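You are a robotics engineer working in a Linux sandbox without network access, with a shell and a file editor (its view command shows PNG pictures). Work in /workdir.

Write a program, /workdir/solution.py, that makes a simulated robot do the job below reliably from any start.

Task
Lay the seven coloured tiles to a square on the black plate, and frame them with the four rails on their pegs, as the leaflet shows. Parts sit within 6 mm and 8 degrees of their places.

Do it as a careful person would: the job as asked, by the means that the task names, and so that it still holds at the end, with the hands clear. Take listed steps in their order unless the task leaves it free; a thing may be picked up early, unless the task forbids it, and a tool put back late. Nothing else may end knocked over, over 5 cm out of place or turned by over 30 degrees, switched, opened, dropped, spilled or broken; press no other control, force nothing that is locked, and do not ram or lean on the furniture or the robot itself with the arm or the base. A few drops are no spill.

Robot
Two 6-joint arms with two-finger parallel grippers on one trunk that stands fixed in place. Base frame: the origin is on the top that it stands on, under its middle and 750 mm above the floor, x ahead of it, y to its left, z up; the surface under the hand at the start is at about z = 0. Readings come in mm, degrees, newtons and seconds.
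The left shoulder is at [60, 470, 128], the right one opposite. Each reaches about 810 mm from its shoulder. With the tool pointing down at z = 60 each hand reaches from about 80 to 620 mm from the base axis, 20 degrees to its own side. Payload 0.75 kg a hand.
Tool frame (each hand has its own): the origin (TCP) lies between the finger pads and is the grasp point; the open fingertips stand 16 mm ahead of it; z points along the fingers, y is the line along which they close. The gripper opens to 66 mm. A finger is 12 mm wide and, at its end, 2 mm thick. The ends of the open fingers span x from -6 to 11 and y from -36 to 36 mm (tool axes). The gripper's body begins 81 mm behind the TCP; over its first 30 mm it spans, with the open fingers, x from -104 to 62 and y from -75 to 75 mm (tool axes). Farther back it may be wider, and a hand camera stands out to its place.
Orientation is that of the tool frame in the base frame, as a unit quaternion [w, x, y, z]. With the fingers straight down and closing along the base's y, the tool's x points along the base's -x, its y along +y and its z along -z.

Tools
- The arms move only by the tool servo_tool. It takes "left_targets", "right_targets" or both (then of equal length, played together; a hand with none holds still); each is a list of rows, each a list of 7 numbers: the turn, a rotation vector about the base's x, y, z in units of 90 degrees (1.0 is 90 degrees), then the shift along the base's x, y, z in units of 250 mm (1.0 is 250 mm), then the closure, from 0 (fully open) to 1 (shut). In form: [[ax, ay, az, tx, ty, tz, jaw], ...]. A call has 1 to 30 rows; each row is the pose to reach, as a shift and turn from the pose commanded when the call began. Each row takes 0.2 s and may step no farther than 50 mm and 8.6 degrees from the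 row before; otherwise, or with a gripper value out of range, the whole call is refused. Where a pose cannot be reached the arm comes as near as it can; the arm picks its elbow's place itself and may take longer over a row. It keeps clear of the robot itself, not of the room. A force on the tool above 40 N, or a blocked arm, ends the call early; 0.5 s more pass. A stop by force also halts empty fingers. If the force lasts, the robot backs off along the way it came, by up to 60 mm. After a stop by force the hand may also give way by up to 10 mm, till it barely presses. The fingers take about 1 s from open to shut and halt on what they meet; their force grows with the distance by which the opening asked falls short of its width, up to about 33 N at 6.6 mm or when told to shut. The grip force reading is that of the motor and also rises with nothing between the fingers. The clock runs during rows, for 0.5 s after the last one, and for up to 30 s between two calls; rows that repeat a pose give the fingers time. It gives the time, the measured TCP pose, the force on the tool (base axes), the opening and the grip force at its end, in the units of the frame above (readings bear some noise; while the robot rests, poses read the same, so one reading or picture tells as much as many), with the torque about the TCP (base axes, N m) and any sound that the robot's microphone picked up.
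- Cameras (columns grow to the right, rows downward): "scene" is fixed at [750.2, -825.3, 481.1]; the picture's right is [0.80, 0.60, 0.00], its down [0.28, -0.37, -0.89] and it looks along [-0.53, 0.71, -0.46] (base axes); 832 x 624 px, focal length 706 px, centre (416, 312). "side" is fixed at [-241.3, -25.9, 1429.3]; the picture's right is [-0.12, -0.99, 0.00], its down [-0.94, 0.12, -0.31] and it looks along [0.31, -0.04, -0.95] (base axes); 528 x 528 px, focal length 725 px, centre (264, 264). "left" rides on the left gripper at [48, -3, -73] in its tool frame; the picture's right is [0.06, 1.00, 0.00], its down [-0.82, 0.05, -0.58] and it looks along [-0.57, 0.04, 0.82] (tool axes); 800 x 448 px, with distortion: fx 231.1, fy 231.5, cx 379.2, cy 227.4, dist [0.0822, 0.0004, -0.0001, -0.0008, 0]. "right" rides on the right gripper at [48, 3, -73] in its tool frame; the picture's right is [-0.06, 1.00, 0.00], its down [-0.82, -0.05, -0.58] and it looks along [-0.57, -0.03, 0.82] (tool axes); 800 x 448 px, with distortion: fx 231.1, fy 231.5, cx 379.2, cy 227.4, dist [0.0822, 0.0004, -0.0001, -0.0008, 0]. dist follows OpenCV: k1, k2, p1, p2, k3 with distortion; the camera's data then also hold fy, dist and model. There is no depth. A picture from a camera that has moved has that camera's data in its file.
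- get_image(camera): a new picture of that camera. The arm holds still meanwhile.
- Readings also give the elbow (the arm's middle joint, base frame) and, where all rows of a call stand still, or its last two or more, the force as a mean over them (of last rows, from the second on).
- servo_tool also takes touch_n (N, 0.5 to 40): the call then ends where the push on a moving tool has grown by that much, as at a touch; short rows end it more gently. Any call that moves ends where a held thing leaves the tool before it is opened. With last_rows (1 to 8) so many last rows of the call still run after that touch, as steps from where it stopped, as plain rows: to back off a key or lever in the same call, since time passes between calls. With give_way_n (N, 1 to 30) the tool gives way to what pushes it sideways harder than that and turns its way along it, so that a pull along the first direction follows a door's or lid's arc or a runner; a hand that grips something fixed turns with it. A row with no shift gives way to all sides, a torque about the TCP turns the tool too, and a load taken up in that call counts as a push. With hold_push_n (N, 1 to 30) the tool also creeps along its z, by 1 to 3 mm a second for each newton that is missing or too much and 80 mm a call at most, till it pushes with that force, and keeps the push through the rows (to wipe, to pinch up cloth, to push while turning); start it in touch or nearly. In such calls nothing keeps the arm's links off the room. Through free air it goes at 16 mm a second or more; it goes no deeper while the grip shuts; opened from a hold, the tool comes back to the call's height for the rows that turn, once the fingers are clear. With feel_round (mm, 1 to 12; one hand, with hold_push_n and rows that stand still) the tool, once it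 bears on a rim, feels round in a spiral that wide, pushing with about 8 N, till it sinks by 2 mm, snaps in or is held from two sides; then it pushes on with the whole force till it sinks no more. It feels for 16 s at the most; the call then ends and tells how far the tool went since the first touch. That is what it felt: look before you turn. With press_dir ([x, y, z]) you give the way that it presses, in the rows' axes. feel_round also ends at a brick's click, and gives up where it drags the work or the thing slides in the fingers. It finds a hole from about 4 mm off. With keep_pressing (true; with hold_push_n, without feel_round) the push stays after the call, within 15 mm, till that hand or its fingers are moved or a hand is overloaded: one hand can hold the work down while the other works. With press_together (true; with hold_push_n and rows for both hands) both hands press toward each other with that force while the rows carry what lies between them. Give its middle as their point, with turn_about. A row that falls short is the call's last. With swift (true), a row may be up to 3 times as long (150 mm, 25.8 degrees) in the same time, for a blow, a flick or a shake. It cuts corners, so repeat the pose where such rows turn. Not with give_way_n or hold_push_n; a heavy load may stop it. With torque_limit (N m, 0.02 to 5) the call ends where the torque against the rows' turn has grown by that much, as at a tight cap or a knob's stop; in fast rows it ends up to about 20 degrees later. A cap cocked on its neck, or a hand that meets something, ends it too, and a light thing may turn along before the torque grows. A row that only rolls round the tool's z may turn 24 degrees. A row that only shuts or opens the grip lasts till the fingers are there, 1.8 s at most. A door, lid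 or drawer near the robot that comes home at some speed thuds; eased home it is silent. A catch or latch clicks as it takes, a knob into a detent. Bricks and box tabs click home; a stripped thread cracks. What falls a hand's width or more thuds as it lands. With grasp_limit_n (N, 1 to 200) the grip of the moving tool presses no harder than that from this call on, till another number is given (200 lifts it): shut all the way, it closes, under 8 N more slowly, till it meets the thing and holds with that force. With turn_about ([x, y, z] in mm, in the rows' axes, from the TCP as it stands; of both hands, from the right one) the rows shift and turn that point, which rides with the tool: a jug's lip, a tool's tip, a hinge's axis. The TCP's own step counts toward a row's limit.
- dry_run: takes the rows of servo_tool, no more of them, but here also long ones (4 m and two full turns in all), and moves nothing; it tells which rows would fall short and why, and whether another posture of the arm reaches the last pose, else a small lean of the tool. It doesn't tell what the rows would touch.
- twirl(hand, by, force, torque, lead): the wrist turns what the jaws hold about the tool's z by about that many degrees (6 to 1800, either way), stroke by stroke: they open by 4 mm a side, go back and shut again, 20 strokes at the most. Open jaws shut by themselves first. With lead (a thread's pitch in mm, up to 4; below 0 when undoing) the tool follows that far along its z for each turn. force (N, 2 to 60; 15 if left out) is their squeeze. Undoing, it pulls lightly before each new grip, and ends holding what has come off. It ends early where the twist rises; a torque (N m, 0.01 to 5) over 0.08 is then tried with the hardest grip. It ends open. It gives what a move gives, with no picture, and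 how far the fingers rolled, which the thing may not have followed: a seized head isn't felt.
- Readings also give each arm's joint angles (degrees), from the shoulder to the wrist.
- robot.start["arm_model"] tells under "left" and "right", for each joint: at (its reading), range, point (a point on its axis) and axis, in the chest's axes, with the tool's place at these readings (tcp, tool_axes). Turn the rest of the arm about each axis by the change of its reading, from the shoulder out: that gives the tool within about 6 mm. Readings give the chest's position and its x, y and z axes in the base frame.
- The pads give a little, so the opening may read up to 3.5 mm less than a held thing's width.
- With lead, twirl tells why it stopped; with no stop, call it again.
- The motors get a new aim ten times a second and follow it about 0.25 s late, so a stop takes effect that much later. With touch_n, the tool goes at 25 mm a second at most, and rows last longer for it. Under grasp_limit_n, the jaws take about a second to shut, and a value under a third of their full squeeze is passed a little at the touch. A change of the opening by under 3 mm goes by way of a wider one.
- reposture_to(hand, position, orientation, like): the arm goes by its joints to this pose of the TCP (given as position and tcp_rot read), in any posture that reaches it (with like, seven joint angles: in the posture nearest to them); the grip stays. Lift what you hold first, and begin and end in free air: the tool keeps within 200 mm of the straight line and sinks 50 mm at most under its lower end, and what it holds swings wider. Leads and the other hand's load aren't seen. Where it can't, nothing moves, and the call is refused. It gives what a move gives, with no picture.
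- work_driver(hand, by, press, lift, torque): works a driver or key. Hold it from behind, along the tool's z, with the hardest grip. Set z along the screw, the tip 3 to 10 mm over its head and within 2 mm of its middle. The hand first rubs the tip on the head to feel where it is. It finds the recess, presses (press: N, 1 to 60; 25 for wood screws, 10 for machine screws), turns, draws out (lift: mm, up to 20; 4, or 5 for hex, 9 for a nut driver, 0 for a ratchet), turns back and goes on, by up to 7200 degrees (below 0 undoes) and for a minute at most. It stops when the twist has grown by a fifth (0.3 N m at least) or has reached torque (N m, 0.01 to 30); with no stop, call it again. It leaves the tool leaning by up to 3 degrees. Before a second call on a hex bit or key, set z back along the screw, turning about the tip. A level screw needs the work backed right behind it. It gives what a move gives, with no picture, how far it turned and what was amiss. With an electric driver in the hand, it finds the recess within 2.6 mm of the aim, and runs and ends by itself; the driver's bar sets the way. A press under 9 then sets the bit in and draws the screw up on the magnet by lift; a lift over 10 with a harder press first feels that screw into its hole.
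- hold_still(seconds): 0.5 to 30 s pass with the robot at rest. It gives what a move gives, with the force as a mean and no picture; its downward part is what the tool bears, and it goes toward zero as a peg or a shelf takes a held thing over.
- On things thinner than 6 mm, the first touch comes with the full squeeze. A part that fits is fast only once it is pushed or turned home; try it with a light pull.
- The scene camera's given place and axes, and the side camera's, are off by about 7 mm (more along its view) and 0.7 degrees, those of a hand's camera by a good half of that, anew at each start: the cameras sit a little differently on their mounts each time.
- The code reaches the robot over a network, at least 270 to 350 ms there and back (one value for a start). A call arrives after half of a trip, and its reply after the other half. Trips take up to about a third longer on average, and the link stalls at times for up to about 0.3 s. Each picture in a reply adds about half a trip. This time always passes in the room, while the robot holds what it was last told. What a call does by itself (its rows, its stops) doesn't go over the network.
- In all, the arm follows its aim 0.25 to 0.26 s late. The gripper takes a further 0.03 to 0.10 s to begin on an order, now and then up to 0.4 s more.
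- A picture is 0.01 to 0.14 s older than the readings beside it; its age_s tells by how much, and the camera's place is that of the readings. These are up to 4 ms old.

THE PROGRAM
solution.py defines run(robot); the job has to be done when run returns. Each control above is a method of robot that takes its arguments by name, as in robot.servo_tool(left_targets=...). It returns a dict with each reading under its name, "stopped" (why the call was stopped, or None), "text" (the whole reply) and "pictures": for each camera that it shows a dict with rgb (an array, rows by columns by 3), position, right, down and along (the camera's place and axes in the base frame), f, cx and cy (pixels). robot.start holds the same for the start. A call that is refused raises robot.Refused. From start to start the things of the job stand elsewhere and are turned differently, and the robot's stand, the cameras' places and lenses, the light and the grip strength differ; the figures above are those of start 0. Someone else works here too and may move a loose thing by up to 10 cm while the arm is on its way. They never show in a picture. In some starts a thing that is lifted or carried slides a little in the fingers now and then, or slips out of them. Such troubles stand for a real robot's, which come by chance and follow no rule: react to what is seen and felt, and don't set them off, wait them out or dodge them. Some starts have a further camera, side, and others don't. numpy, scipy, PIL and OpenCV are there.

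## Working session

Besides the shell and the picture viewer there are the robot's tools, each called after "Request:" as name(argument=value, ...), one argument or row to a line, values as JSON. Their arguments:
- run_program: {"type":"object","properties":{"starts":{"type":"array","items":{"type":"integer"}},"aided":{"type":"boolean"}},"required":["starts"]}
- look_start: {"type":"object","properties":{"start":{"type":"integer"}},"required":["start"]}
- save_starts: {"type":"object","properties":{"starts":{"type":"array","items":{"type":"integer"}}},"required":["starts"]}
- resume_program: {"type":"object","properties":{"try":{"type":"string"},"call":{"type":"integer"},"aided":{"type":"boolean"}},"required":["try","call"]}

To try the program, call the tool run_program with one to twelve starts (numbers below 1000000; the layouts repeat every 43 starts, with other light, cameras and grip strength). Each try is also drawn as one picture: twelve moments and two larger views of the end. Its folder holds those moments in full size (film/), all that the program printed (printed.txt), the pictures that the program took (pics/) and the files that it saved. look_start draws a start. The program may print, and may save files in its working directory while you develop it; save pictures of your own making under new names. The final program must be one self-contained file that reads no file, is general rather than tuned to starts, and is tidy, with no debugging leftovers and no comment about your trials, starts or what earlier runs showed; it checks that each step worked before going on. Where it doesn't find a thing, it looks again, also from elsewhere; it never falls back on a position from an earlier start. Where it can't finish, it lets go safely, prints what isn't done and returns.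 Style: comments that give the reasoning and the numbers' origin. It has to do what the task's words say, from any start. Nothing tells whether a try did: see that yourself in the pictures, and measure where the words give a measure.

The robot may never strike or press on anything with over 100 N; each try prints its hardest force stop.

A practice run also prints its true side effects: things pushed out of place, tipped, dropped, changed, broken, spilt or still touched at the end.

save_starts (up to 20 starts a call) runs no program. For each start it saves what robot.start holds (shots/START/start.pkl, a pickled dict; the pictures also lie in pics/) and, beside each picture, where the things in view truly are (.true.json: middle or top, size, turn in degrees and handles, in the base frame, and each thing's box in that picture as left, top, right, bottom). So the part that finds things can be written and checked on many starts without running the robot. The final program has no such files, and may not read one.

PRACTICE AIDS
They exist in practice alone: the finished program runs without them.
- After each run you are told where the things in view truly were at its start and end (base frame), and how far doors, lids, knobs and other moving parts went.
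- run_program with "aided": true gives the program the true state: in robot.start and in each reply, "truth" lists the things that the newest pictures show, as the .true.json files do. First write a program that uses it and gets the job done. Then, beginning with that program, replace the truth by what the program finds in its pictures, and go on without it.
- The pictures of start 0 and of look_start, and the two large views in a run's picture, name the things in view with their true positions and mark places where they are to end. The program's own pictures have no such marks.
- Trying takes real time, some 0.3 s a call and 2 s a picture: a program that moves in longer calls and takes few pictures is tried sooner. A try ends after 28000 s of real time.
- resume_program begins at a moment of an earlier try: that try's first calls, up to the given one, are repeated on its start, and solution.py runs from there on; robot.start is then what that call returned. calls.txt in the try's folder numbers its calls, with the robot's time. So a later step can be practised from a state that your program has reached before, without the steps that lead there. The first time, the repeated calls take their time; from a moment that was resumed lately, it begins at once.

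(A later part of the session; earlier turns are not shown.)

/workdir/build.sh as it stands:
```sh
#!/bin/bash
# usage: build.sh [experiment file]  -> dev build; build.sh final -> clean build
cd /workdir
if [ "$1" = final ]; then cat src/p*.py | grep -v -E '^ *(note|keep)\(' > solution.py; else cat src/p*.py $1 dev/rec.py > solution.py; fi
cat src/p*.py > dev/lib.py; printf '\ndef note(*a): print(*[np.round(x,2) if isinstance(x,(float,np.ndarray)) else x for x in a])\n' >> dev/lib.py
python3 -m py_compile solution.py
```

```bash
cd /workdir; show(){ awk -v k=$2 '/fetch rail/{n++} n==k' runs/$1/notes.txt | grep -E "fetch rail|entry|seat|held rail" | cut -c1-110 | sed -e 's/  */ /g' -e 's/held rail/h/' -e 's/gap.*//' | head -$3; echo; }; show 040_start190 1 44; show 041_start221 1 34; show 041_start255 1 24
```

```text
[87] fetch rail left 0.0 0.0
[98] h [-0.71 -0.06 1.36 0.01 -0.18 0.24] 0.91 0.91 
[100] h [-0.42 -0.01 1.5 0.01 0.02 0.22] 0.96 0.96 
[102] h [-0.43 -0.02 1.46 0.02 0.18 0.23] 0.93 0.91 
[105] entry [0. 0.] [-0.03 1.1 -0.24] [ 7. -7.7 2.9]
[106] seat 3.0 [0.74 1.43 7.2 ] [-3.7 5.6 10.8]
[108] h [-0.45 -0.02 1.62 0.03 0.26 0.11] 0.98 0.98 
[112] entry [0. 0.] [-0.48 -0.63 2.25] [ 1.6 -3.7 0.1]
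[113] seat 3.0 [-0.11 -1.08 8.39] [-7.4 7.6 8.8]
[115] h [-0.34 -0.02 1.56 0.02 -0.18 0.14] 0.98 1.0 
[119] entry [0. 0.] [0.36 0.96 1.59] [-2.8 4.5 -1.6]
[120] seat 3.0 [0.98 1.1 8.76] [-1.9 3.5 12. ]
[122] h [-0.32 -0.04 0.26 0.03 0.16 -0.03] 0.87 0.89 
[125] entry [0.9 0. ] [0.5 0.67 1.82] [-4.6 6.8 -2.9]
[126] seat 3.0 [ 1.13 -0.78 8.63] [ 2.7 -1.8 13.8]
[128] h [-0.34 -0.04 0.18 0.03 0.03 0.01] 0.96 0.96 
[131] entry [0. 0.9] [-0.65 -1.31 2.62] [ 4. -4.1 -0.1]
[133] h [-0.35 -0.02 -1.91 0.02 -0. 0.13] 0.98 0.98 
[137] entry [-0.9 0. ] [ 1.54 1.17 -0.4 ] [ 7.3 -8.2 3. ]
[139] h [-0.39 -0.02 -2.08 0.02 0.11 0.08] 0.98 0.98 
[141] entry [-0. -0.9] [ 1.57 -0.22 1.56] [-5.5 7.7 -3.3]
[143] h [-0.41 -0.02 -2.03 0.03 0.25 0.13] 0.98 0.98 
[146] entry [1.5 0. ] [ 0.35 -1.01 0.26] [-0.4 0.7 0.4]
[147] seat 3.0 [ 0.45 -2.17 7.85] [ 4.6 -5.7 13.7]
[149] h [-0.29 -0.04 -1.83 0.06 0.07 0.09] 0.98 0.98 
[153] entry [0.46 1.43] [-0.45 -0.23 0.51] [ 4.8 -4.7 -0.1]
[154] seat 3.0 [ 0.28 -1.38 8.13] [-6. 8.3 6. ]
[156] h [-0.31 -0.03 -1.76 0.04 -0.09 0.12] 0.96 0.96 
[158] entry [-1.21 0.88] [ 1.24 1. -2.45] [ 7. -7.8 0. ]
[160] h [-0.33 -0.03 -1.73 0.06 0.08 0.11] 0.98 0.98 
[163] entry [-1.21 -0.88] [0.57 0.96 1.2 ] [-5.8 6.8 -2.4]
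[164] seat 3.0 [ 1.98 -1.26 8.12] [ 4.5 -4.3 14.7]
[166] h [-0.31 -0.04 -1.7 0.05 -0.06 0.12] 0.98 0.98 
[169] entry [ 0.46 -1.43] [0.63 1.18 1.32] [ 0.2 0.2 -0.7]
[170] seat 3.0 [ 1.15 -0.71 8.15] [ 4.8 -5.2 13.2]
[172] h [-0.35 -0.04 -1.71 0.01 -0.26 0.15] 0.98 0.96 
[174] h [-0.49 -0.05 -1.77 0.06 -0.42 0.08] 0.93 0.91 

[88] fetch rail left 0.0 0.0
[100] h [ 1.16 -0.11 0.32 0.05 -0.07 -0.04] 0.87 0.87 
[102] h [ 1.41 -0.01 0.46 0.02 -0.04 0.02] 0.96 0.96 
[104] h [ 1.47 -0. 0.56 0.02 0.01 0.04] 0.98 0.55 
[108] entry [0. 0.] [1.1 0.52 0.92] [ 0.6 0.4 -2.4]
[109] seat 3.0 [1.15 0.19 8.94] [ 0.6 -0.4 11.4]
[111] h [ 1.56 0. 0.84 -0.02 0.04 0.11] 0.95 0.62 
[114] entry [0. 0.] [-0.14 0.85 0.2 ] [ 2.1 -2.5 -0.8]
[115] seat 3.0 [0.42 0.3 8.33] [ 0.2 -0.2 14.3]
[117] h [ 1.62 -0. 0.86 0.01 -0.24 0.11] 0.96 0.53 
[121] entry [0. 0.] [1.27 0.01 1.06] [ 1.8 -1.5 -0.7]
[122] seat 3.0 [ 1.54 -0.42 9.28] [-4.7 7.3 9.6]
[124] h [ 1.5 -0.03 0.87 -0.02 -0.05 0.17] 0.91 0.5 
[127] entry [0.9 0. ] [-0.54 0.15 0.39] [-1.7 2.1 -2. ]
[128] seat 3.0 [-0.43 -0.09 8.19] [ 1.2 -0.9 15. ]
[130] h [ 1.53 -0.02 0.8 0.01 -0.23 0.04] 0.95 0.95 
[133] entry [0. 0.9] [-0.15 -0.42 -0.02] [-3.9 3.1 -2.2]
[134] seat 3.0 [ 0.48 -0.86 7.88] [ 2. -2.8 14.2]
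[136] h [ 1.6 -0.01 0.9 0.01 -0.43 0.07] 0.98 0.54 
[139] entry [-0.9 0. ] [-1.24 -0.19 0.94] [-0.4 1.1 0.1]
[140] seat 3.0 [-0.31 -1.98 8.94] [-4.6 4.6 9.2]
[142] h [ 1.74 0.01 1.03 -0.03 -1.01 0.18] 1.0 0.55 
[144] entry [-0. -0.9] [0.09 0. 0.77] [ 0.4 0.3 -0.6]
[145] seat 3.0 [ 1.04 -1.82 8.88] [ 2.6 -1.4 14.1]
[147] h [ 1.81 0. 1.1 -0.04 -1.46 0.21] 0.95 0.58 
[151] entry [1.5 0. ] [-0.92 0.31 -0.25] [ 8.2 -6.9 3. ]
[152] seat 3.0 [-0.86 0.15 8.11] [-0.7 0.6 13.7]
[154] h [ 1.77 -0.01 1.07 -0. -1.54 0.15] 0.96 0.62 
[158] entry [0.46 1.43] [-0.68 0.23 0.4 ] [-0.8 0.3 -0.9]
[159] seat 3.0 [-0.49 -0.48 1.71] [ 0.3 -2.2 3. ]
[160] seat -2.0 [-0.4 -0.68 0.91] [-9.2 8. 7.5]
[161] h [ 1.61 0.01 0.83 -0. -1.51 0.13] 0.98 0.98 
[161] seated [ 0.28 1.01 0.66 -0.06] 0.24

[87] fetch rail left 0.26 0.0
[99] h [-0.36 -0.04 0.08 -0.01 -0.29 0.21] 0.8 0.8 
[101] h [ 0. 0.02 0.26 0. -0.21 0.27] 0.98 0.98 
[103] h [-0.01 0.01 0.18 0. -0.12 0.23] 0.98 0.98 
[106] entry [0. 0.] [1.31 0.87 1.01] [-2.2 2.2 -2. ]
[108] h [-0.02 0.01 0.23 0.02 -0.09 0.23] 0.96 0.96 
[112] entry [0. 0.] [ 0.13 -1.45 1.14] [ 0.3 1.2 -2.8]
[114] h [-0.09 -0. 0.16 0.03 -0.04 0.21] 1.0 1.0 
[116] entry [0. 0.] [-0.85 -0.8 2.57] [-5.8 7.7 -1.9]
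[117] seat 3.0 [-0.36 -1.51 9.09] [-3.5 5.1 10.3]
[119] h [ 0.01 0. 0.17 0. -0.37 0.2 ] 0.95 0.96 
[122] entry [0.9 0. ] [1.08 0.06 1.02] [-1.2 1.5 -0.1]
[123] seat 3.0 [ 1.21 -0.88 9.23] [ 1.4 -0.5 11.2]
[125] h [-0.03 -0.02 0.09 0.01 -0.27 0.11] 0.96 0.98 
[127] entry [0. 0.9] [ 1.24 -0.97 3.43] [ 5.5 -6.9 0.1]
[129] h [ 0.07 0.01 0.23 -0.01 -0.78 0.17] 1.0 1.0 
[131] entry [-0.9 0. ] [-0.41 0.15 0.2 ] [-2. 3.5 -2. ]
[132] seat 3.0 [0.67 1.01 1.6 ] [ 1.5 -1.5 2.3]
[133] seat -2.0 [0.77 0.91 1.41] [-4.1 5. 9. ]
[134] h [ 0.06 -0.01 0.14 -0.02 -0.72 0.14] 0.96 0.98 
[134] seated [-0.29 0.92 1.17 0.12] 0.13
```

```bash
cd /workdir; ./build.sh dev/x5.py; grep -c "STATE=" solution.py
```

```text
0
```

Request:
run_program(
  starts=[258,262,267,270,272,273,278,285,286,289,295,297],
)

```text
start 258: the program ran to its end; ended at 1528 s after 680 calls; force stops 0; side effects: none; picture: runs/045_start258/film.png
truly, at the start (base frame, mm): frame rail middle [71.0, -167.0, 6.0], turned 96.0 degrees; frame rail middle [337.0, -215.0, 16.0], turned -147.0 degrees; frame rail middle [443.0, -306.0, 16.0], turned 95.0 degrees; frame rail middle [551.0, -329.0, 6.0], turned 132.0 degrees; large triangle tile middle [152.0, 252.0, 3.0], turned 89.0 degrees; large triangle tile middle [432.0, 269.0, 3.0], turned -72.0 degrees; small triangle tile middle [215.0, -282.0, 3.0], turned -86.0 degrees; small triangle tile middle [256.0, 225.0, 3.0], turned 123.0 degrees; parallelogram tile middle [238.0, -359.0, 3.0], turned -87.0 degrees; medium triangle tile middle [383.0, 126.0, 3.0], turned -90.0 degrees; square tile middle [156.0, -51.0, 3.0], turned 166.0 degrees; frame plate middle [330.0, -25.0, 11.0], turned -90.0 degrees; tangram leaflet middle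 [595.0, -40.0, 133.0], turned -90.0 degrees; rail board middle [390.0, -260.0, 5.0], turned -90.0 degrees; colour reader middle [300.0, -475.0, 14.0], turned -90.0 degrees; read button middle [266.0, -517.0, 34.0], slid to -0.0 (shut 0.0, open 3.0)
truly, at the end (base frame, mm): frame rail middle [321.0, 48.0, 20.0], turned 0.0 degrees; frame rail middle [404.0, -16.0, 20.0], turned 90.0 degrees; frame rail middle [339.0, -98.0, 20.0], turned 180.0 degrees; frame rail middle [257.0, -34.0, 20.0], turned -90.0 degrees; large triangle tile middle [391.0, -29.0, 17.0], turned -141.0 degrees; large triangle tile middle [329.0, -86.0, 17.0], turned 129.0 degrees; small triangle tile middle [364.0, 34.0, 17.0], turned -141.0 degrees; small triangle tile middle [302.0, -25.0, 17.0], turned -141.0 degrees; parallelogram tile middle [284.0, -42.0, 17.0], turned -6.0 degrees; medium triangle tile middle [287.0, 21.0, 17.0], turned 130.0 degrees; square tile middle [331.0, 5.0, 17.0], turned 135.0 degrees; read button middle [266.0, -517.0, 34.0], slid to -0.0 (shut 0.0, open 3.0); colour reader middle [300.0, -475.0, 14.0], turned -90.0 degrees; colour reader switch middle [335.0, -517.0, 33.0], turned to -12.0 degrees (shut -12.0, open 12.0); tangram tray middle [275.0, 425.0, 5.0], turned -90.0 degrees; wooden cube middle [395.0, 515.0, 15.0], turned -55.0 degrees
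truly, parts that move: read button slides from 0 (shut) to 3 (open) mm: -0 at the start, -0 to -0 on the way, -0 at the end; posting box lid turns from 0 (shut) to 105 (open) degrees: -0 at the start, -0 to -0 on the way, -0 at the end; colour reader switch turns from -12 (shut) to 12 (open) degrees: -12 at the start, -12 to -12 on the way, -12 at the end; turntable switch turns from -12 (shut) to 12 (open) degrees: -12 at the start, -12 to -12 on the way, -12 at the end; timer start button slides from 0 (shut) to 3 (open) mm: -0 at the start, -0 to -0 on the way, -0 at the end; turntable plate turns from 0 (shut) to 360 (open) degrees: -0 at the start, -0 to -0 on the way, -0 at the end
Looking again, since the purple tile slipped out of the fingers.
Looking again, since the fingers did not close on the purple tile.
The square is laid and framed.

start 262: the program ran to its end; ended at 2338 s after 1007 calls; force stops 0; side effects: none; picture: runs/045_start262/film.png
truly, at the start (base frame, mm): frame rail middle [256.0, -140.0, 6.0], turned -88.0 degrees; frame rail middle [91.0, 45.0, 6.0], turned 92.0 degrees; frame rail middle [347.0, -176.0, 16.0], turned -35.0 degrees; frame rail middle [465.0, -160.0, 16.0], turned -90.0 degrees; large triangle tile middle [109.0, 253.0, 3.0], turned -34.0 degrees; large triangle tile middle [366.0, 363.0, 3.0], turned -103.0 degrees; small triangle tile middle [191.0, -93.0, 3.0], turned -102.0 degrees; small triangle tile middle [244.0, 360.0, 3.0], turned 134.0 degrees; parallelogram tile middle [73.0, -161.0, 3.0], turned 23.0 degrees; medium triangle tile middle [362.0, 248.0, 3.0], turned -75.0 degrees; square tile middle [227.0, 220.0, 3.0], turned 169.0 degrees; frame plate middle [330.0, 75.0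, 11.0], turned -90.0 degrees; rail board middle [390.0, -160.0, 5.0], turned -90.0 degrees; tangram leaflet middle [606.0, 62.0, 133.0], turned -89.0 degrees; colour reader middle [300.0, -375.0, 14.0], turned -90.0 degrees; colour reader switch middle [335.0, -417.0, 33.0], turned to -12.0 degrees (shut -12.0, open 12.0)
truly, at the end (base frame, mm): frame rail middle [404.0, 84.0, 20.0], turned -90.0 degrees; frame rail middle [257.0, 66.0, 20.0], turned -90.0 degrees; frame rail middle [340.0, 2.0, 20.0], turned -180.0 degrees; frame rail middle [321.0, 148.0, 20.0], turned -180.0 degrees; large triangle tile middle [391.0, 72.0, 17.0], turned -141.0 degrees; large triangle tile middle [329.0, 15.0, 17.0], turned 129.0 degrees; small triangle tile middle [364.0, 135.0, 17.0], turned -141.0 degrees; small triangle tile middle [302.0, 75.0, 17.0], turned -141.0 degrees; parallelogram tile middle [284.0, 58.0, 17.0], turned 174.0 degrees; medium triangle tile middle [286.0, 121.0, 17.0], turned 130.0 degrees; square tile middle [331.0, 106.0, 17.0], turned 135.0 degrees; read button middle [266.0, -417.0, 34.0], slid to -0.0 (shut 0.0, open 3.0); colour reader switch middle [335.0, -417.0, 33.0], turned to -12.0 degrees (shut -12.0, open 12.0); colour reader middle [300.0, -375.0, 14.0], turned -90.0 degrees; timer start button middle [230.0, -539.0, 28.0], slid to -0.0 (shut 0.0, open 3.0); tangram tray middle [275.0, 525.0, 5.0], turned -90.0 degrees
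truly, parts that move: colour reader switch turns from -12 (shut) to 12 (open) degrees: -12 at the start, -12 to -12 on the way, -12 at the end; read button slides from 0 (shut) to 3 (open) mm: -0 at the start, -0 to -0 on the way, -0 at the end; timer start button slides from 0 (shut) to 3 (open) mm: -0 at the start, -0 to -0 on the way, -0 at the end; timer reset button slides from 0 (shut) to 3 (open) mm: -0 at the start, -0 to -0 on the way, -0 at the end; turntable switch turns from -12 (shut) to 12 (open) degrees: -12 at the start, -12 to -12 on the way, -12 at the end
Looking again, since the left hand was stopped on its way down: stopped in row 9 (left hand): the held thing left the tool; the commanded pose is now the measured one.
Looking again, since the blue tile slipped out of the fingers.
Looking again, since the yellow tile slipped out of the fingers.
Looking again, since the left hand was stopped on its way down: stopped in row 8 (left hand): the held thing left the tool; the commanded pose is now the measured one.
Looking again, since the orange tile slipped out of the fingers.
Looking again, since the orange tile cannot be slid into its place.
Looking again, since a rail is no longer where it was.
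Looking again, since a rail does not go onto its pegs.
The square is laid and framed.

start 267: the program ran to its end; ended at 777 s after 317 calls; force stops 0; side effects: none; picture: runs/045_start267/film.png
truly, at the start (base frame, mm): frame rail middle [84.0, -89.0, 6.0], turned -103.0 degrees; frame rail middle [227.0, -129.0, 14.0], turned 0.0 degrees; frame rail middle [345.0, -221.0, 16.0], turned 75.0 degrees; frame rail middle [397.0, -163.0, 16.0], turned 89.0 degrees; large triangle tile middle [129.0, 307.0, 3.0], turned 1.0 degrees; large triangle tile middle [443.0, 297.0, 3.0], turned -75.0 degrees; small triangle tile middle [166.0, -197.0, 3.0], turned -50.0 degrees; small triangle tile middle [259.0, 279.0, 3.0], turned 94.0 degrees; parallelogram tile middle [154.0, -264.0, 3.0], turned -89.0 degrees; medium triangle tile middle [302.0, 198.0, 3.0], turned -77.0 degrees; square tile middle [112.0, 29.0, 3.0], turned -172.0 degrees; frame plate middle [280.0, 25.0, 11.0], turned -90.0 degrees; tangram leaflet middle [545.0, 10.0, 133.0], turned -90.0 degrees; rail board middle [340.0, -210.0, 5.0], turned -90.0 degrees; colour reader middle [250.0, -425.0, 14.0], turned -90.0 degrees; colour reader switch middle [285.0, -467.0, 33.0], turned to -12.0 degrees (shut -12.0, open 12.0)
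truly, at the end (base frame, mm): frame rail middle [84.0, -89.0, 6.0], turned -103.0 degrees; frame rail middle [227.0, -129.0, 14.0], turned 0.0 degrees; frame rail middle [354.0, 34.0, 20.0], turned -90.0 degrees; frame rail middle [289.0, -48.0, 20.0], turned 0.0 degrees; large triangle tile middle [341.0, 24.0, 17.0], turned -141.0 degrees; large triangle tile middle [484.0, 293.0, 3.0], turned -80.0 degrees; small triangle tile middle [166.0, -197.0, 3.0], turned -50.0 degrees; small triangle tile middle [259.0, 279.0, 3.0], turned 94.0 degrees; parallelogram tile middle [154.0, -264.0, 3.0], turned -89.0 degrees; medium triangle tile middle [302.0, 198.0, 3.0], turned -77.0 degrees; square tile middle [112.0, 29.0, 3.0], turned -172.0 degrees; colour reader switch middle [285.0, -467.0, 33.0], turned to -12.0 degrees (shut -12.0, open 12.0); read button middle [216.0, -467.0, 34.0], slid to -0.0 (shut 0.0, open 3.0); colour reader middle [250.0, -425.0, 14.0], turned -90.0 degrees; tangram tray middle [225.0, 475.0, 5.0], turned -90.0 degrees; wooden cube middle [365.0, 425.0, 15.0], turned -78.0 degrees
truly, parts that move: colour reader switch turns from -12 (shut) to 12 (open) degrees: -12 at the start, -12 to -12 on the way, -12 at the end; read button slides from 0 (shut) to 3 (open) mm: -0 at the start, -0 to -0 on the way, -0 at the end; turntable switch turns from -12 (shut) to 12 (open) degrees: -12 at the start, -12 to -12 on the way, -12 at the end; timer start button slides from 0 (shut) to 3 (open) mm: -0 at the start, -0 to -0 on the way, -0 at the end
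Looking again, since no hand can take the blue tile.
Looking again, since no hand can take the blue tile.
Looking again, since no hand can take the blue tile.
Looking again, since no hand can take the blue tile.
Looking again, since no hand can take the blue tile.
Looking again, since no hand can take the blue tile.
Not in place: the blue tile, the yellow tile, the orange tile, the red tile, the purple tile, the green tile, a rail, a rail.

start 270: the program ran to its end; ended at 1399 s after 636 calls; force stops 0; side effects: none; picture: runs/045_start270/film.png
truly, at the start (base frame, mm): frame rail middle [2.0, -267.0, 6.0], turned 58.0 degrees; frame rail middle [315.0, -310.0, 16.0], turned -90.0 degrees; frame rail middle [365.0, -310.0, 16.0], turned -90.0 degrees; frame rail middle [242.0, -281.0, 16.0], turned -56.0 degrees; large triangle tile middle [135.0, 187.0, 3.0], turned 80.0 degrees; large triangle tile middle [415.0, 226.0, 3.0], turned -115.0 degrees; small triangle tile middle [199.0, 91.0, 3.0], turned 76.0 degrees; small triangle tile middle [294.0, 156.0, 3.0], turned 77.0 degrees; parallelogram tile middle [108.0, -289.0, 3.0], turned 177.0 degrees; medium triangle tile middle [304.0, 79.0, 3.0], turned -104.0 degrees; square tile middle [87.0, -50.0, 3.0], turned 68.0 degrees; frame plate middle [280.0, -75.0, 11.0], turned -90.0 degrees; turntable switch middle [399.0, -570.0, 27.0], turned to -12.0 degrees (shut -12.0, open 12.0); colour reader switch middle [285.0, -567.0, 33.0], turned to -12.0 degrees (shut -12.0, open 12.0); turntable plate middle [505.0, -570.0, 40.0], turned to -0.0 degrees (shut 0.0, open 360.0); colour reader middle [250.0, -525.0, 14.0], turned -90.0 degrees
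truly, at the end (base frame, mm): frame rail middle [207.0, -84.0, 20.0], turned -90.0 degrees; frame rail middle [354.0, -66.0, 20.0], turned 90.0 degrees; frame rail middle [289.0, -149.0, 20.0], turned 180.0 degrees; frame rail middle [271.0, -2.0, 20.0], turned 0.0 degrees; large triangle tile middle [341.0, -79.0, 17.0], turned -141.0 degrees; large triangle tile middle [278.0, -136.0, 17.0], turned 129.0 degrees; small triangle tile middle [314.0, -15.0, 17.0], turned -142.0 degrees; small triangle tile middle [251.0, -75.0, 17.0], turned -142.0 degrees; parallelogram tile middle [233.0, -92.0, 17.0], turned 173.0 degrees; medium triangle tile middle [238.0, -29.0, 17.0], turned 129.0 degrees; square tile middle [281.0, -45.0, 17.0], turned 44.0 degrees; colour reader middle [250.0, -525.0, 14.0], turned -90.0 degrees; wooden cube middle [345.0, 465.0, 15.0], turned -55.0 degrees; colour reader switch middle [285.0, -567.0, 33.0], turned to -12.0 degrees (shut -12.0, open 12.0); tangram tray middle [225.0, 375.0, 5.0], turned -90.0 degrees; read button middle [216.0, -567.0, 34.0], slid to -0.0 (shut 0.0, open 3.0)
truly, parts that move: turntable switch turns from -12 (shut) to 12 (open) degrees: -12 at the start, -12 to -12 on the way, -12 at the end; colour reader switch turns from -12 (shut) to 12 (open) degrees: -12 at the start, -12 to -12 on the way, -12 at the end; turntable plate turns from 0 (shut) to 360 (open) degrees: -0 at the start, -0 to -0 on the way, -0 at the end; read button slides from 0 (shut) to 3 (open) mm: -0 at the start, -0 to -0 on the way, -0 at the end; posting box lid turns from 0 (shut) to 105 (open) degrees: -0 at the start, -0 to -0 on the way, -0 at the end
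Looking again, since the right hand does not come down where it should.
The square is laid and framed.

start 272: the program ran to its end; ended at 1704 s after 757 calls; force stops 0; side effects: none; picture: runs/045_start272/film.png
truly, at the start (base frame, mm): frame rail middle [315.0, -210.0, 16.0], turned -90.0 degrees; frame rail middle [365.0, -210.0, 16.0], turned -90.0 degrees; frame rail middle [124.0, -28.0, 6.0], turned 137.0 degrees; frame rail middle [547.0, -236.0, 12.0], turned 10.0 degrees; large triangle tile middle [230.0, 255.0, 3.0], turned -161.0 degrees; large triangle tile middle [472.0, 318.0, 3.0], turned 163.0 degrees; small triangle tile middle [174.0, -141.0, 3.0], turned 112.0 degrees; small triangle tile middle [339.0, 246.0, 3.0], turned -64.0 degrees; parallelogram tile middle [152.0, -323.0, 3.0], turned 159.0 degrees; medium triangle tile middle [389.0, 203.0, 3.0], turned 104.0 degrees; square tile middle [128.0, 173.0, 3.0], turned 89.0 degrees; frame plate middle [330.0, 25.0, 11.0], turned -90.0 degrees; tangram leaflet middle [595.0, 10.0, 133.0], turned -90.0 degrees; rail board middle [390.0, -210.0, 5.0], turned -90.0 degrees; colour reader middle [300.0, -425.0, 14.0], turned -90.0 degrees; colour reader switch middle [335.0, -467.0, 33.0], turned to -12.0 degrees (shut -12.0, open 12.0)
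truly, at the end (base frame, mm): frame rail middle [339.0, -49.0, 20.0], turned 180.0 degrees; frame rail middle [321.0, 98.0, 20.0], turned 0.0 degrees; frame rail middle [404.0, 33.0, 20.0], turned -90.0 degrees; frame rail middle [257.0, 16.0, 20.0], turned -90.0 degrees; large triangle tile middle [391.0, 20.0, 17.0], turned -141.0 degrees; large triangle tile middle [329.0, -36.0, 17.0], turned 129.0 degrees; small triangle tile middle [364.0, 84.0, 17.0], turned -141.0 degrees; small triangle tile middle [302.0, 24.0, 17.0], turned -141.0 degrees; parallelogram tile middle [284.0, 7.0, 17.0], turned 174.0 degrees; medium triangle tile middle [287.0, 70.0, 17.0], turned 129.0 degrees; square tile middle [331.0, 55.0, 17.0], turned 135.0 degrees; read button middle [266.0, -467.0, 34.0], slid to -0.0 (shut 0.0, open 3.0); colour reader switch middle [335.0, -467.0, 33.0], turned to -12.0 degrees (shut -12.0, open 12.0); colour reader middle [300.0, -425.0, 14.0], turned -90.0 degrees; tangram tray middle [275.0, 475.0, 5.0], turned -90.0 degrees; timer start button middle [230.0, -589.0, 28.0], slid to -0.0 (shut 0.0, open 3.0)
truly, parts that move: colour reader switch turns from -12 (shut) to 12 (open) degrees: -12 at the start, -12 to -12 on the way, -12 at the end; read button slides from 0 (shut) to 3 (open) mm: -0 at the start, -0 to -0 on the way, -0 at the end; timer start button slides from 0 (shut) to 3 (open) mm: -0 at the start, -0 to -0 on the way, -0 at the end; turntable switch turns from -12 (shut) to 12 (open) degrees: -12 at the start, -12 to -12 on the way, -12 at the end; turntable plate turns from 0 (shut) to 360 (open) degrees: -0 at the start, -0 to -0 on the way, -0 at the end
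Looking again, since the purple tile slipped out of the fingers.
Looking again, since the fingers did not close on the purple tile.
Looking again, since seen from close by, a rail needs another grasp.
The square is laid and framed.

start 273: the program ran to its end; ended at 1857 s after 829 calls; force stops 0; side effects: none; picture: runs/045_start273/film.png
truly, at the start (base frame, mm): frame rail middle [93.0, -36.0, 6.0], turned 77.0 degrees; frame rail middle [362.0, -262.0, 16.0], turned -91.0 degrees; frame rail middle [412.0, -263.0, 16.0], turned -91.0 degrees; frame rail middle [514.0, -314.0, 13.0], turned -1.0 degrees; large triangle tile middle [266.0, 246.0, 3.0], turned -85.0 degrees; large triangle tile middle [402.0, 258.0, 3.0], turned -101.0 degrees; small triangle tile middle [240.0, -361.0, 3.0], turned -96.0 degrees; small triangle tile middle [301.0, 260.0, 3.0], turned -78.0 degrees; parallelogram tile middle [88.0, -177.0, 3.0], turned -154.0 degrees; medium triangle tile middle [377.0, 136.0, 3.0], turned -111.0 degrees; square tile middle [156.0, 144.0, 3.0], turned 78.0 degrees; frame plate middle [330.0, -25.0, 11.0], turned -90.0 degrees; tangram leaflet middle [595.0, -40.0, 133.0], turned -90.0 degrees; rail board middle [387.0, -262.0, 5.0], turned -91.0 degrees; colour reader middle [300.0, -475.0, 14.0], turned -90.0 degrees; colour reader switch middle [335.0, -517.0, 33.0], turned to -12.0 degrees (shut -12.0, open 12.0)
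truly, at the end (base frame, mm): 
truly, parts that move: colour reader switch turns from -12 (shut) to 12 (open) degrees: -12 at the start, -12 to -12 on the way, -12 at the end; posting box lid turns from 0 (shut) to 105 (open) degrees: -0 at the start, -0 to -0 on the way, -0 at the end; read button slides from 0 (shut) to 3 (open) mm: -0 at the start, -0 to -0 on the way, -0 at the end; turntable switch turns from -12 (shut) to 12 (open) degrees: -12 at the start, -12 to -12 on the way, -12 at the end; turntable plate turns from 0 (shut) to 360 (open) degrees: -0 at the start, -0 to -0 on the way, -0 at the end
Looking again, since a rail slipped out of the fingers.
Looking again, since the right hand was stopped on its way down: stopped in row 5 (right hand): the held thing left the tool; the commanded pose is now the measured one.
Looking again, since a rail slipped out of the fingers.
Looking again, since the orange tile slipped out of the fingers.
Looking again, since the fingers did not close on the orange tile.
Looking again, since the orange tile slipped out of the fingers.
Looking again, since the red tile is no longer where it was.
Looking again, since the fingers did not close on a rail.
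Looking again, since a rail is no longer where it was.
The square is laid and framed.

start 278: the program ran to its end; ended at 1521 s after 661 calls; force stops 0; side effects: none; picture: runs/045_start278/film.png
truly, at the start (base frame, mm): frame rail middle [109.0, -302.0, 6.0], turned -58.0 degrees; frame rail middle [365.0, -210.0, 16.0], turned -90.0 degrees; frame rail middle [415.0, -210.0, 16.0], turned -90.0 degrees; frame rail middle [191.0, -131.0, 6.0], turned 12.0 degrees; large triangle tile middle [225.0, 253.0, 3.0], turned 165.0 degrees; large triangle tile middle [468.0, 301.0, 3.0], turned -87.0 degrees; small triangle tile middle [148.0, -44.0, 3.0], turned -119.0 degrees; small triangle tile middle [340.0, 310.0, 3.0], turned -72.0 degrees; parallelogram tile middle [216.0, -205.0, 3.0], turned 103.0 degrees; medium triangle tile middle [376.0, 196.0, 3.0], turned -73.0 degrees; square tile middle [161.0, 78.0, 3.0], turned -32.0 degrees; frame plate middle [330.0, 25.0, 11.0], turned -90.0 degrees; tangram leaflet middle [601.0, -10.0, 133.0], turned -89.0 degrees; rail board middle [390.0, -210.0, 5.0], turned -90.0 degrees; colour reader middle [300.0, -425.0, 14.0], turned -90.0 degrees; read button middle [266.0, -467.0, 34.0], slid to -0.0 (shut 0.0, open 3.0)
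truly, at the end (base frame, mm): frame rail middle [258.0, 15.0, 20.0], turned -90.0 degrees; frame rail middle [404.0, 33.0, 20.0], turned -90.0 degrees; frame rail middle [340.0, -49.0, 20.0], turned -180.0 degrees; frame rail middle [322.0, 97.0, 20.0], turned 180.0 degrees; large triangle tile middle [391.0, 20.0, 17.0], turned -141.0 degrees; large triangle tile middle [328.0, -37.0, 17.0], turned 129.0 degrees; small triangle tile middle [364.0, 84.0, 17.0], turned -141.0 degrees; small triangle tile middle [302.0, 24.0, 17.0], turned -141.0 degrees; parallelogram tile middle [284.0, 8.0, 17.0], turned 174.0 degrees; medium triangle tile middle [286.0, 70.0, 17.0], turned 129.0 degrees; square tile middle [331.0, 55.0, 17.0], turned -45.0 degrees; read button middle [266.0, -467.0, 34.0], slid to -0.0 (shut 0.0, open 3.0); colour reader switch middle [335.0, -467.0, 33.0], turned to -12.0 degrees (shut -12.0, open 12.0); colour reader middle [300.0, -425.0, 14.0], turned -90.0 degrees; tangram tray middle [275.0, 475.0, 5.0], turned -90.0 degrees; wooden cube middle [415.0, 425.0, 15.0], turned -78.0 degrees
truly, parts that move: read button slides from 0 (shut) to 3 (open) mm: -0 at the start, -0 to -0 on the way, -0 at the end; colour reader switch turns from -12 (shut) to 12 (open) degrees: -12 at the start, -12 to -12 on the way, -12 at the end; timer start button slides from 0 (shut) to 3 (open) mm: -0 at the start, -0 to -0 on the way, -0 at the end; turntable switch turns from -12 (shut) to 12 (open) degrees: -12 at the start, -12 to -12 on the way, -12 at the end
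Looking again, since the right hand was stopped on its way down: stopped in row 10 (right hand): the held thing left the tool; the commanded pose is now the measured one.
Looking again, since the yellow tile slipped out of the fingers.
The square is laid and framed.

start 285: the program ran to its end; ended at 1688 s after 756 calls; force stops 0; side effects: none; picture: runs/045_start285/film.png
truly, at the start (base frame, mm): frame rail middle [312.0, -232.0, 16.0], turned -89.0 degrees; frame rail middle [362.0, -231.0, 16.0], turned -89.0 degrees; frame rail middle [412.0, -230.0, 16.0], turned -89.0 degrees; frame rail middle [552.0, -257.0, 11.0], turned -179.0 degrees; large triangle tile middle [165.0, 278.0, 3.0], turned 25.0 degrees; large triangle tile middle [480.0, 285.0, 3.0], turned -92.0 degrees; small triangle tile middle [220.0, -203.0, 3.0], turned -71.0 degrees; small triangle tile middle [295.0, 311.0, 3.0], turned -51.0 degrees; parallelogram tile middle [192.0, -288.0, 3.0], turned -110.0 degrees; medium triangle tile middle [360.0, 187.0, 3.0], turned -66.0 degrees; square tile middle [149.0, 108.0, 3.0], turned 43.0 degrees; frame plate middle [330.0, 25.0, 11.0], turned -90.0 degrees; rail board middle [387.0, -231.0, 5.0], turned -89.0 degrees; tangram leaflet middle [602.0, -7.0, 133.0], turned -91.0 degrees; colour reader switch middle [335.0, -467.0, 33.0], turned to -12.0 degrees (shut -12.0, open 12.0); colour reader middle [300.0, -425.0, 14.0], turned -90.0 degrees
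truly, at the end (base frame, mm): frame rail middle [404.0, 34.0, 20.0], turned -90.0 degrees; frame rail middle [339.0, -48.0, 20.0], turned -180.0 degrees; frame rail middle [321.0, 99.0, 20.0], turned 0.0 degrees; frame rail middle [257.0, 16.0, 20.0], turned -90.0 degrees; large triangle tile middle [391.0, 21.0, 17.0], turned -141.0 degrees; large triangle tile middle [329.0, -35.0, 17.0], turned 129.0 degrees; small triangle tile middle [364.0, 85.0, 17.0], turned -141.0 degrees; small triangle tile middle [302.0, 25.0, 17.0], turned -141.0 degrees; parallelogram tile middle [284.0, 8.0, 17.0], turned -7.0 degrees; medium triangle tile middle [286.0, 70.0, 17.0], turned 130.0 degrees; square tile middle [331.0, 56.0, 17.0], turned 45.0 degrees; read button middle [266.0, -467.0, 34.0], slid to -0.0 (shut 0.0, open 3.0); colour reader switch middle [335.0, -467.0, 33.0], turned to -12.0 degrees (shut -12.0, open 12.0); colour reader middle [300.0, -425.0, 14.0], turned -90.0 degrees; tangram tray middle [275.0, 475.0, 5.0], turned -90.0 degrees; wooden cube middle [415.0, 425.0, 15.0], turned -78.0 degrees
truly, parts that move: colour reader switch turns from -12 (shut) to 12 (open) degrees: -12 at the start, -12 to -12 on the way, -12 at the end; read button slides from 0 (shut) to 3 (open) mm: -0 at the start, -0 to -0 on the way, -0 at the end; turntable switch turns from -12 (shut) to 12 (open) degrees: -12 at the start, -12 to -12 on the way, -12 at the end; timer start button slides from 0 (shut) to 3 (open) mm: -0 at the start, -0 to -0 on the way, -0 at the end; turntable plate turns from 0 (shut) to 360 (open) degrees: -0 at the start, -0 to -0 on the way, -0 at the end
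Looking again, since the pink tile slipped out of the fingers.
Looking again, since the right hand was stopped on its way down: stopped in row 6 (right hand): the held thing left the tool; the commanded pose is now the measured one.
Looking again, since the red tile slipped out of the fingers.
The square is laid and framed.

start 286: the program ran to its end; ended at 1302 s after 597 calls; force stops 0; side effects: none; picture: runs/045_start286/film.png
truly, at the start (base frame, mm): frame rail middle [257.0, -212.0, 16.0], turned -95.0 degrees; frame rail middle [307.0, -216.0, 16.0], turned -95.0 degrees; frame rail middle [357.0, -220.0, 16.0], turned -95.0 degrees; frame rail middle [407.0, -224.0, 16.0], turned -95.0 degrees; large triangle tile middle [187.0, 325.0, 3.0], turned -89.0 degrees; large triangle tile middle [397.0, 323.0, 3.0], turned 14.0 degrees; small triangle tile middle [151.0, -208.0, 3.0], turned -119.0 degrees; small triangle tile middle [124.0, 155.0, 3.0], turned 6.0 degrees; parallelogram tile middle [41.0, -304.0, 3.0], turned -123.0 degrees; medium triangle tile middle [276.0, 213.0, 3.0], turned -89.0 degrees; square tile middle [284.0, 324.0, 3.0], turned 71.0 degrees; rail board middle [332.0, -218.0, 5.0], turned -95.0 degrees; frame plate middle [280.0, 25.0, 11.0], turned -90.0 degrees; colour reader middle [250.0, -425.0, 14.0], turned -90.0 degrees; tangram leaflet middle [545.0, 10.0, 133.0], turned -90.0 degrees; turntable switch middle [399.0, -470.0, 27.0], turned to -12.0 degrees (shut -12.0, open 12.0)
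truly, at the end (base frame, mm): frame rail middle [289.0, -49.0, 20.0], turned 180.0 degrees; frame rail middle [354.0, 34.0, 20.0], turned -90.0 degrees; frame rail middle [271.0, 98.0, 20.0], turned 0.0 degrees; frame rail middle [207.0, 16.0, 20.0], turned 90.0 degrees; large triangle tile middle [341.0, 21.0, 17.0], turned -141.0 degrees; large triangle tile middle [279.0, -36.0, 17.0], turned 129.0 degrees; small triangle tile middle [314.0, 84.0, 17.0], turned -141.0 degrees; small triangle tile middle [251.0, 24.0, 17.0], turned -141.0 degrees; parallelogram tile middle [233.0, 8.0, 17.0], turned 175.0 degrees; medium triangle tile middle [236.0, 71.0, 17.0], turned 129.0 degrees; square tile middle [280.0, 55.0, 17.0], turned 45.0 degrees; colour reader switch middle [285.0, -467.0, 33.0], turned to -12.0 degrees (shut -12.0, open 12.0); read button middle [216.0, -467.0, 34.0], slid to -0.0 (shut 0.0, open 3.0); colour reader middle [250.0, -425.0, 14.0], turned -90.0 degrees; tangram tray middle [225.0, 475.0, 5.0], turned -90.0 degrees; wooden cube middle [365.0, 425.0, 15.0], turned -78.0 degrees
truly, parts that move: turntable switch turns from -12 (shut) to 12 (open) degrees: -12 at the start, -12 to -12 on the way, -12 at the end; colour reader switch turns from -12 (shut) to 12 (open) degrees: -12 at the start, -12 to -12 on the way, -12 at the end; read button slides from 0 (shut) to 3 (open) mm: -0 at the start, -0 to -0 on the way, -0 at the end; timer start button slides from 0 (shut) to 3 (open) mm: -0 at the start, -0 to -0 on the way, -0 at the end
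Looking again, since the red tile is no longer where it was.
The square is laid and framed.

start 289: the program ran to its end; ended at 1668 s after 771 calls; force stops 0; side effects: none; picture: runs/045_start289/film.png
truly, at the start (base frame, mm): frame rail middle [381.0, -194.0, 16.0], turned -91.0 degrees; frame rail middle [319.0, -190.0, 16.0], turned 100.0 degrees; frame rail middle [544.0, -256.0, 6.0], turned 180.0 degrees; frame rail middle [114.0, 14.0, 6.0], turned 105.0 degrees; large triangle tile middle [134.0, 162.0, 3.0], turned 104.0 degrees; large triangle tile middle [425.0, 364.0, 3.0], turned -110.0 degrees; small triangle tile middle [220.0, -211.0, 3.0], turned -3.0 degrees; small triangle tile middle [297.0, 227.0, 3.0], turned -149.0 degrees; parallelogram tile middle [77.0, -149.0, 3.0], turned -23.0 degrees; medium triangle tile middle [387.0, 244.0, 3.0], turned -88.0 degrees; square tile middle [209.0, -74.0, 3.0], turned -13.0 degrees; frame plate middle [330.0, 75.0, 11.0], turned -90.0 degrees; turntable switch middle [449.0, -420.0, 27.0], turned to -12.0 degrees (shut -12.0, open 12.0); colour reader switch middle [335.0, -417.0, 33.0], turned to -12.0 degrees (shut -12.0, open 12.0); turntable plate middle [555.0, -420.0, 40.0], turned to -0.0 degrees (shut 0.0, open 360.0); colour reader middle [300.0, -375.0, 14.0], turned -90.0 degrees
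truly, at the end (base frame, mm): frame rail middle [321.0, 148.0, 20.0], turned 0.0 degrees; frame rail middle [340.0, 1.0, 20.0], turned 0.0 degrees; frame rail middle [257.0, 65.0, 20.0], turned -90.0 degrees; frame rail middle [404.0, 84.0, 20.0], turned 90.0 degrees; large triangle tile middle [391.0, 71.0, 17.0], turned -141.0 degrees; large triangle tile middle [329.0, 14.0, 17.0], turned 129.0 degrees; small triangle tile middle [364.0, 134.0, 17.0], turned -141.0 degrees; small triangle tile middle [302.0, 74.0, 17.0], turned -141.0 degrees; parallelogram tile middle [284.0, 58.0, 17.0], turned -6.0 degrees; medium triangle tile middle [287.0, 120.0, 17.0], turned 129.0 degrees; square tile middle [331.0, 105.0, 17.0], turned 45.0 degrees; read button middle [266.0, -417.0, 34.0], slid to -0.0 (shut 0.0, open 3.0); colour reader switch middle [335.0, -417.0, 33.0], turned to -12.0 degrees (shut -12.0, open 12.0); colour reader middle [300.0, -375.0, 14.0], turned -90.0 degrees; tangram tray middle [275.0, 525.0, 5.0], turned -90.0 degrees; puzzle timer middle [245.0, -560.0, 11.0], turned -90.0 degrees
truly, parts that move: turntable switch turns from -12 (shut) to 12 (open) degrees: -12 at the start, -12 to -12 on the way, -12 at the end; colour reader switch turns from -12 (shut) to 12 (open) degrees: -12 at the start, -12 to -12 on the way, -12 at the end; turntable plate turns from 0 (shut) to 360 (open) degrees: -0 at the start, -0 to -0 on the way, -0 at the end; read button slides from 0 (shut) to 3 (open) mm: -0 at the start, -0 to -0 on the way, -0 at the end; timer start button slides from 0 (shut) to 3 (open) mm: -0 at the start, -0 to -0 on the way, -0 at the end
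Looking again, since the red tile is no longer where it was.
The square is laid and framed.

start 295: the program ran to its end; ended at 2882 s after 1229 calls; force stops 0; side effects: none; picture: runs/045_start295/film.png
truly, at the start (base frame, mm): frame rail middle [298.0, -247.0, 16.0], turned -87.0 degrees; frame rail middle [84.0, -330.0, 6.0], turned 152.0 degrees; frame rail middle [398.0, -243.0, 16.0], turned -87.0 degrees; frame rail middle [453.0, -285.0, 16.0], turned -88.0 degrees; large triangle tile middle [237.0, 235.0, 3.0], turned -176.0 degrees; large triangle tile middle [434.0, 262.0, 3.0], turned -79.0 degrees; small triangle tile middle [166.0, -62.0, 3.0], turned 58.0 degrees; small triangle tile middle [452.0, 309.0, 3.0], turned 140.0 degrees; parallelogram tile middle [224.0, -213.0, 3.0], turned 14.0 degrees; medium triangle tile middle [322.0, 140.0, 3.0], turned -91.0 degrees; square tile middle [102.0, 79.0, 3.0], turned 154.0 degrees; frame plate middle [330.0, -25.0, 11.0], turned -90.0 degrees; tangram leaflet middle [592.0, -51.0, 133.0], turned -89.0 degrees; rail board middle [373.0, -244.0, 5.0], turned -87.0 degrees; colour reader middle [300.0, -475.0, 14.0], turned -90.0 degrees; colour reader switch middle [335.0, -517.0, 33.0], turned to -12.0 degrees (shut -12.0, open 12.0)
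truly, at the end (base frame, mm): frame rail middle [321.0, 48.0, 20.0], turned -180.0 degrees; frame rail middle [201.0, -57.0, 9.0], turned 99.0 degrees; frame rail middle [404.0, -17.0, 20.0], turned 90.0 degrees; frame rail middle [339.0, -99.0, 20.0], turned -180.0 degrees; large triangle tile middle [391.0, -29.0, 17.0], turned -141.0 degrees; large triangle tile middle [328.0, -86.0, 17.0], turned 129.0 degrees; small triangle tile middle [361.0, 34.0, 17.0], turned -39.0 degrees; small triangle tile middle [301.0, -26.0, 17.0], turned -141.0 degrees; parallelogram tile middle [283.0, -43.0, 17.0], turned -6.0 degrees; medium triangle tile middle [287.0, 20.0, 17.0], turned 129.0 degrees; square tile middle [331.0, 5.0, 17.0], turned 135.0 degrees; read button middle [266.0, -517.0, 34.0], slid to -0.0 (shut 0.0, open 3.0); colour reader middle [300.0, -475.0, 14.0], turned -90.0 degrees; colour reader switch middle [335.0, -517.0, 33.0], turned to -12.0 degrees (shut -12.0, open 12.0); tangram tray middle [275.0, 425.0, 5.0], turned -90.0 degrees; wooden cube middle [395.0, 515.0, 15.0], turned -55.0 degrees
truly, parts that move: colour reader switch turns from -12 (shut) to 12 (open) degrees: -12 at the start, -12 to -12 on the way, -12 at the end; read button slides from 0 (shut) to 3 (open) mm: -0 at the start, -0 to -0 on the way, -0 at the end; turntable switch turns from -12 (shut) to 12 (open) degrees: -12 at the start, -12 to -12 on the way, -12 at the end
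Looking again, since the right hand was stopped on its way down: stopped in row 11 (right hand): the held thing left the tool; the commanded pose is now the measured one.
Looking again, since a rail slipped out of the fingers.
Looking again, since seen from close by, a rail needs another grasp.
Looking again, since a rail is no longer where it was.
Looking again, since the yellow tile slipped out of the fingers.
Looking again, since the fingers did not close on the yellow tile.
Looking again, since the red tile cannot be slid into its place.
Looking again, since the fingers did not close on the red tile.
Looking again, since the purple tile slipped out of the fingers.
Looking again, since the fingers did not close on the purple tile.
Looking again, since seen from close by, the purple tile needs another grasp.
Looking again, since a rail is no longer where it was.
Looking again, since a rail does not go onto its pegs.
Looking again, since the left hand was stopped on its way down: stopped in row 8 (left hand): the held thing left the tool; the commanded pose is now the measured one.
Looking again, since a rail slipped out of the fingers.
Looking again, since a rail is no longer where it was.
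Looking again, since a rail is no longer where it was.
Looking again, since a rail is no longer where it was.
Looking again, since a rail is no longer where it was.
Not in place: a rail.

start 297: the program ran to its end; ended at 1676 s after 756 calls; force stops 0; side effects: none; picture: runs/045_start297/film.png
truly, at the start (base frame, mm): frame rail middle [25.0, -113.0, 6.0], turned 151.0 degrees; frame rail middle [273.0, -210.0, 16.0], turned 41.0 degrees; frame rail middle [361.0, -245.0, 16.0], turned -90.0 degrees; frame rail middle [435.0, -297.0, 16.0], turned -125.0 degrees; large triangle tile middle [89.0, 293.0, 3.0], turned -18.0 degrees; large triangle tile middle [320.0, 321.0, 3.0], turned -169.0 degrees; small triangle tile middle [165.0, -190.0, 3.0], turned -102.0 degrees; small triangle tile middle [534.0, 282.0, 3.0], turned 33.0 degrees; parallelogram tile middle [49.0, -288.0, 3.0], turned -22.0 degrees; medium triangle tile middle [324.0, 196.0, 3.0], turned -105.0 degrees; square tile middle [171.0, 185.0, 3.0], turned -166.0 degrees; frame plate middle [280.0, 25.0, 11.0], turned -90.0 degrees; tangram leaflet middle [545.0, 10.0, 133.0], turned -90.0 degrees; rail board middle [340.0, -210.0, 5.0], turned -90.0 degrees; colour reader middle [250.0, -425.0, 14.0], turned -90.0 degrees; colour reader switch middle [285.0, -467.0, 33.0], turned to -12.0 degrees (shut -12.0, open 12.0)
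truly, at the end (base frame, mm): frame rail middle [207.0, 16.0, 20.0], turned -90.0 degrees; frame rail middle [289.0, -48.0, 20.0], turned 0.0 degrees; frame rail middle [354.0, 34.0, 20.0], turned -90.0 degrees; frame rail middle [272.0, 98.0, 20.0], turned 180.0 degrees; large triangle tile middle [341.0, 21.0, 17.0], turned -141.0 degrees; large triangle tile middle [279.0, -36.0, 17.0], turned 129.0 degrees; small triangle tile middle [314.0, 84.0, 17.0], turned -141.0 degrees; small triangle tile middle [251.0, 25.0, 17.0], turned -141.0 degrees; parallelogram tile middle [233.0, 8.0, 17.0], turned -6.0 degrees; medium triangle tile middle [236.0, 70.0, 17.0], turned 129.0 degrees; square tile middle [281.0, 55.0, 17.0], turned -135.0 degrees; colour reader switch middle [285.0, -467.0, 33.0], turned to -12.0 degrees (shut -12.0, open 12.0); read button middle [216.0, -467.0, 34.0], slid to -0.0 (shut 0.0, open 3.0); colour reader middle [250.0, -425.0, 14.0], turned -90.0 degrees; tangram tray middle [225.0, 475.0, 5.0], turned -90.0 degrees; wooden cube middle [365.0, 425.0, 15.0], turned -78.0 degrees
truly, parts that move: colour reader switch turns from -12 (shut) to 12 (open) degrees: -12 at the start, -12 to -12 on the way, -12 at the end; read button slides from 0 (shut) to 3 (open) mm: -0 at the start, -0 to -0 on the way, -0 at the end; turntable switch turns from -12 (shut) to 12 (open) degrees: -12 at the start, -12 to -12 on the way, -12 at the end; timer start button slides from 0 (shut) to 3 (open) mm: -0 at the start, -0 to -0 on the way, -0 at the end; turntable plate turns from 0 (shut) to 360 (open) degrees: -0 at the start, -0 to -0 on the way, -0 at the end
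Looking again, since a rail has slid too far in the fingers.
Looking again, since a rail is no longer where it was.
The square is laid and framed.
```

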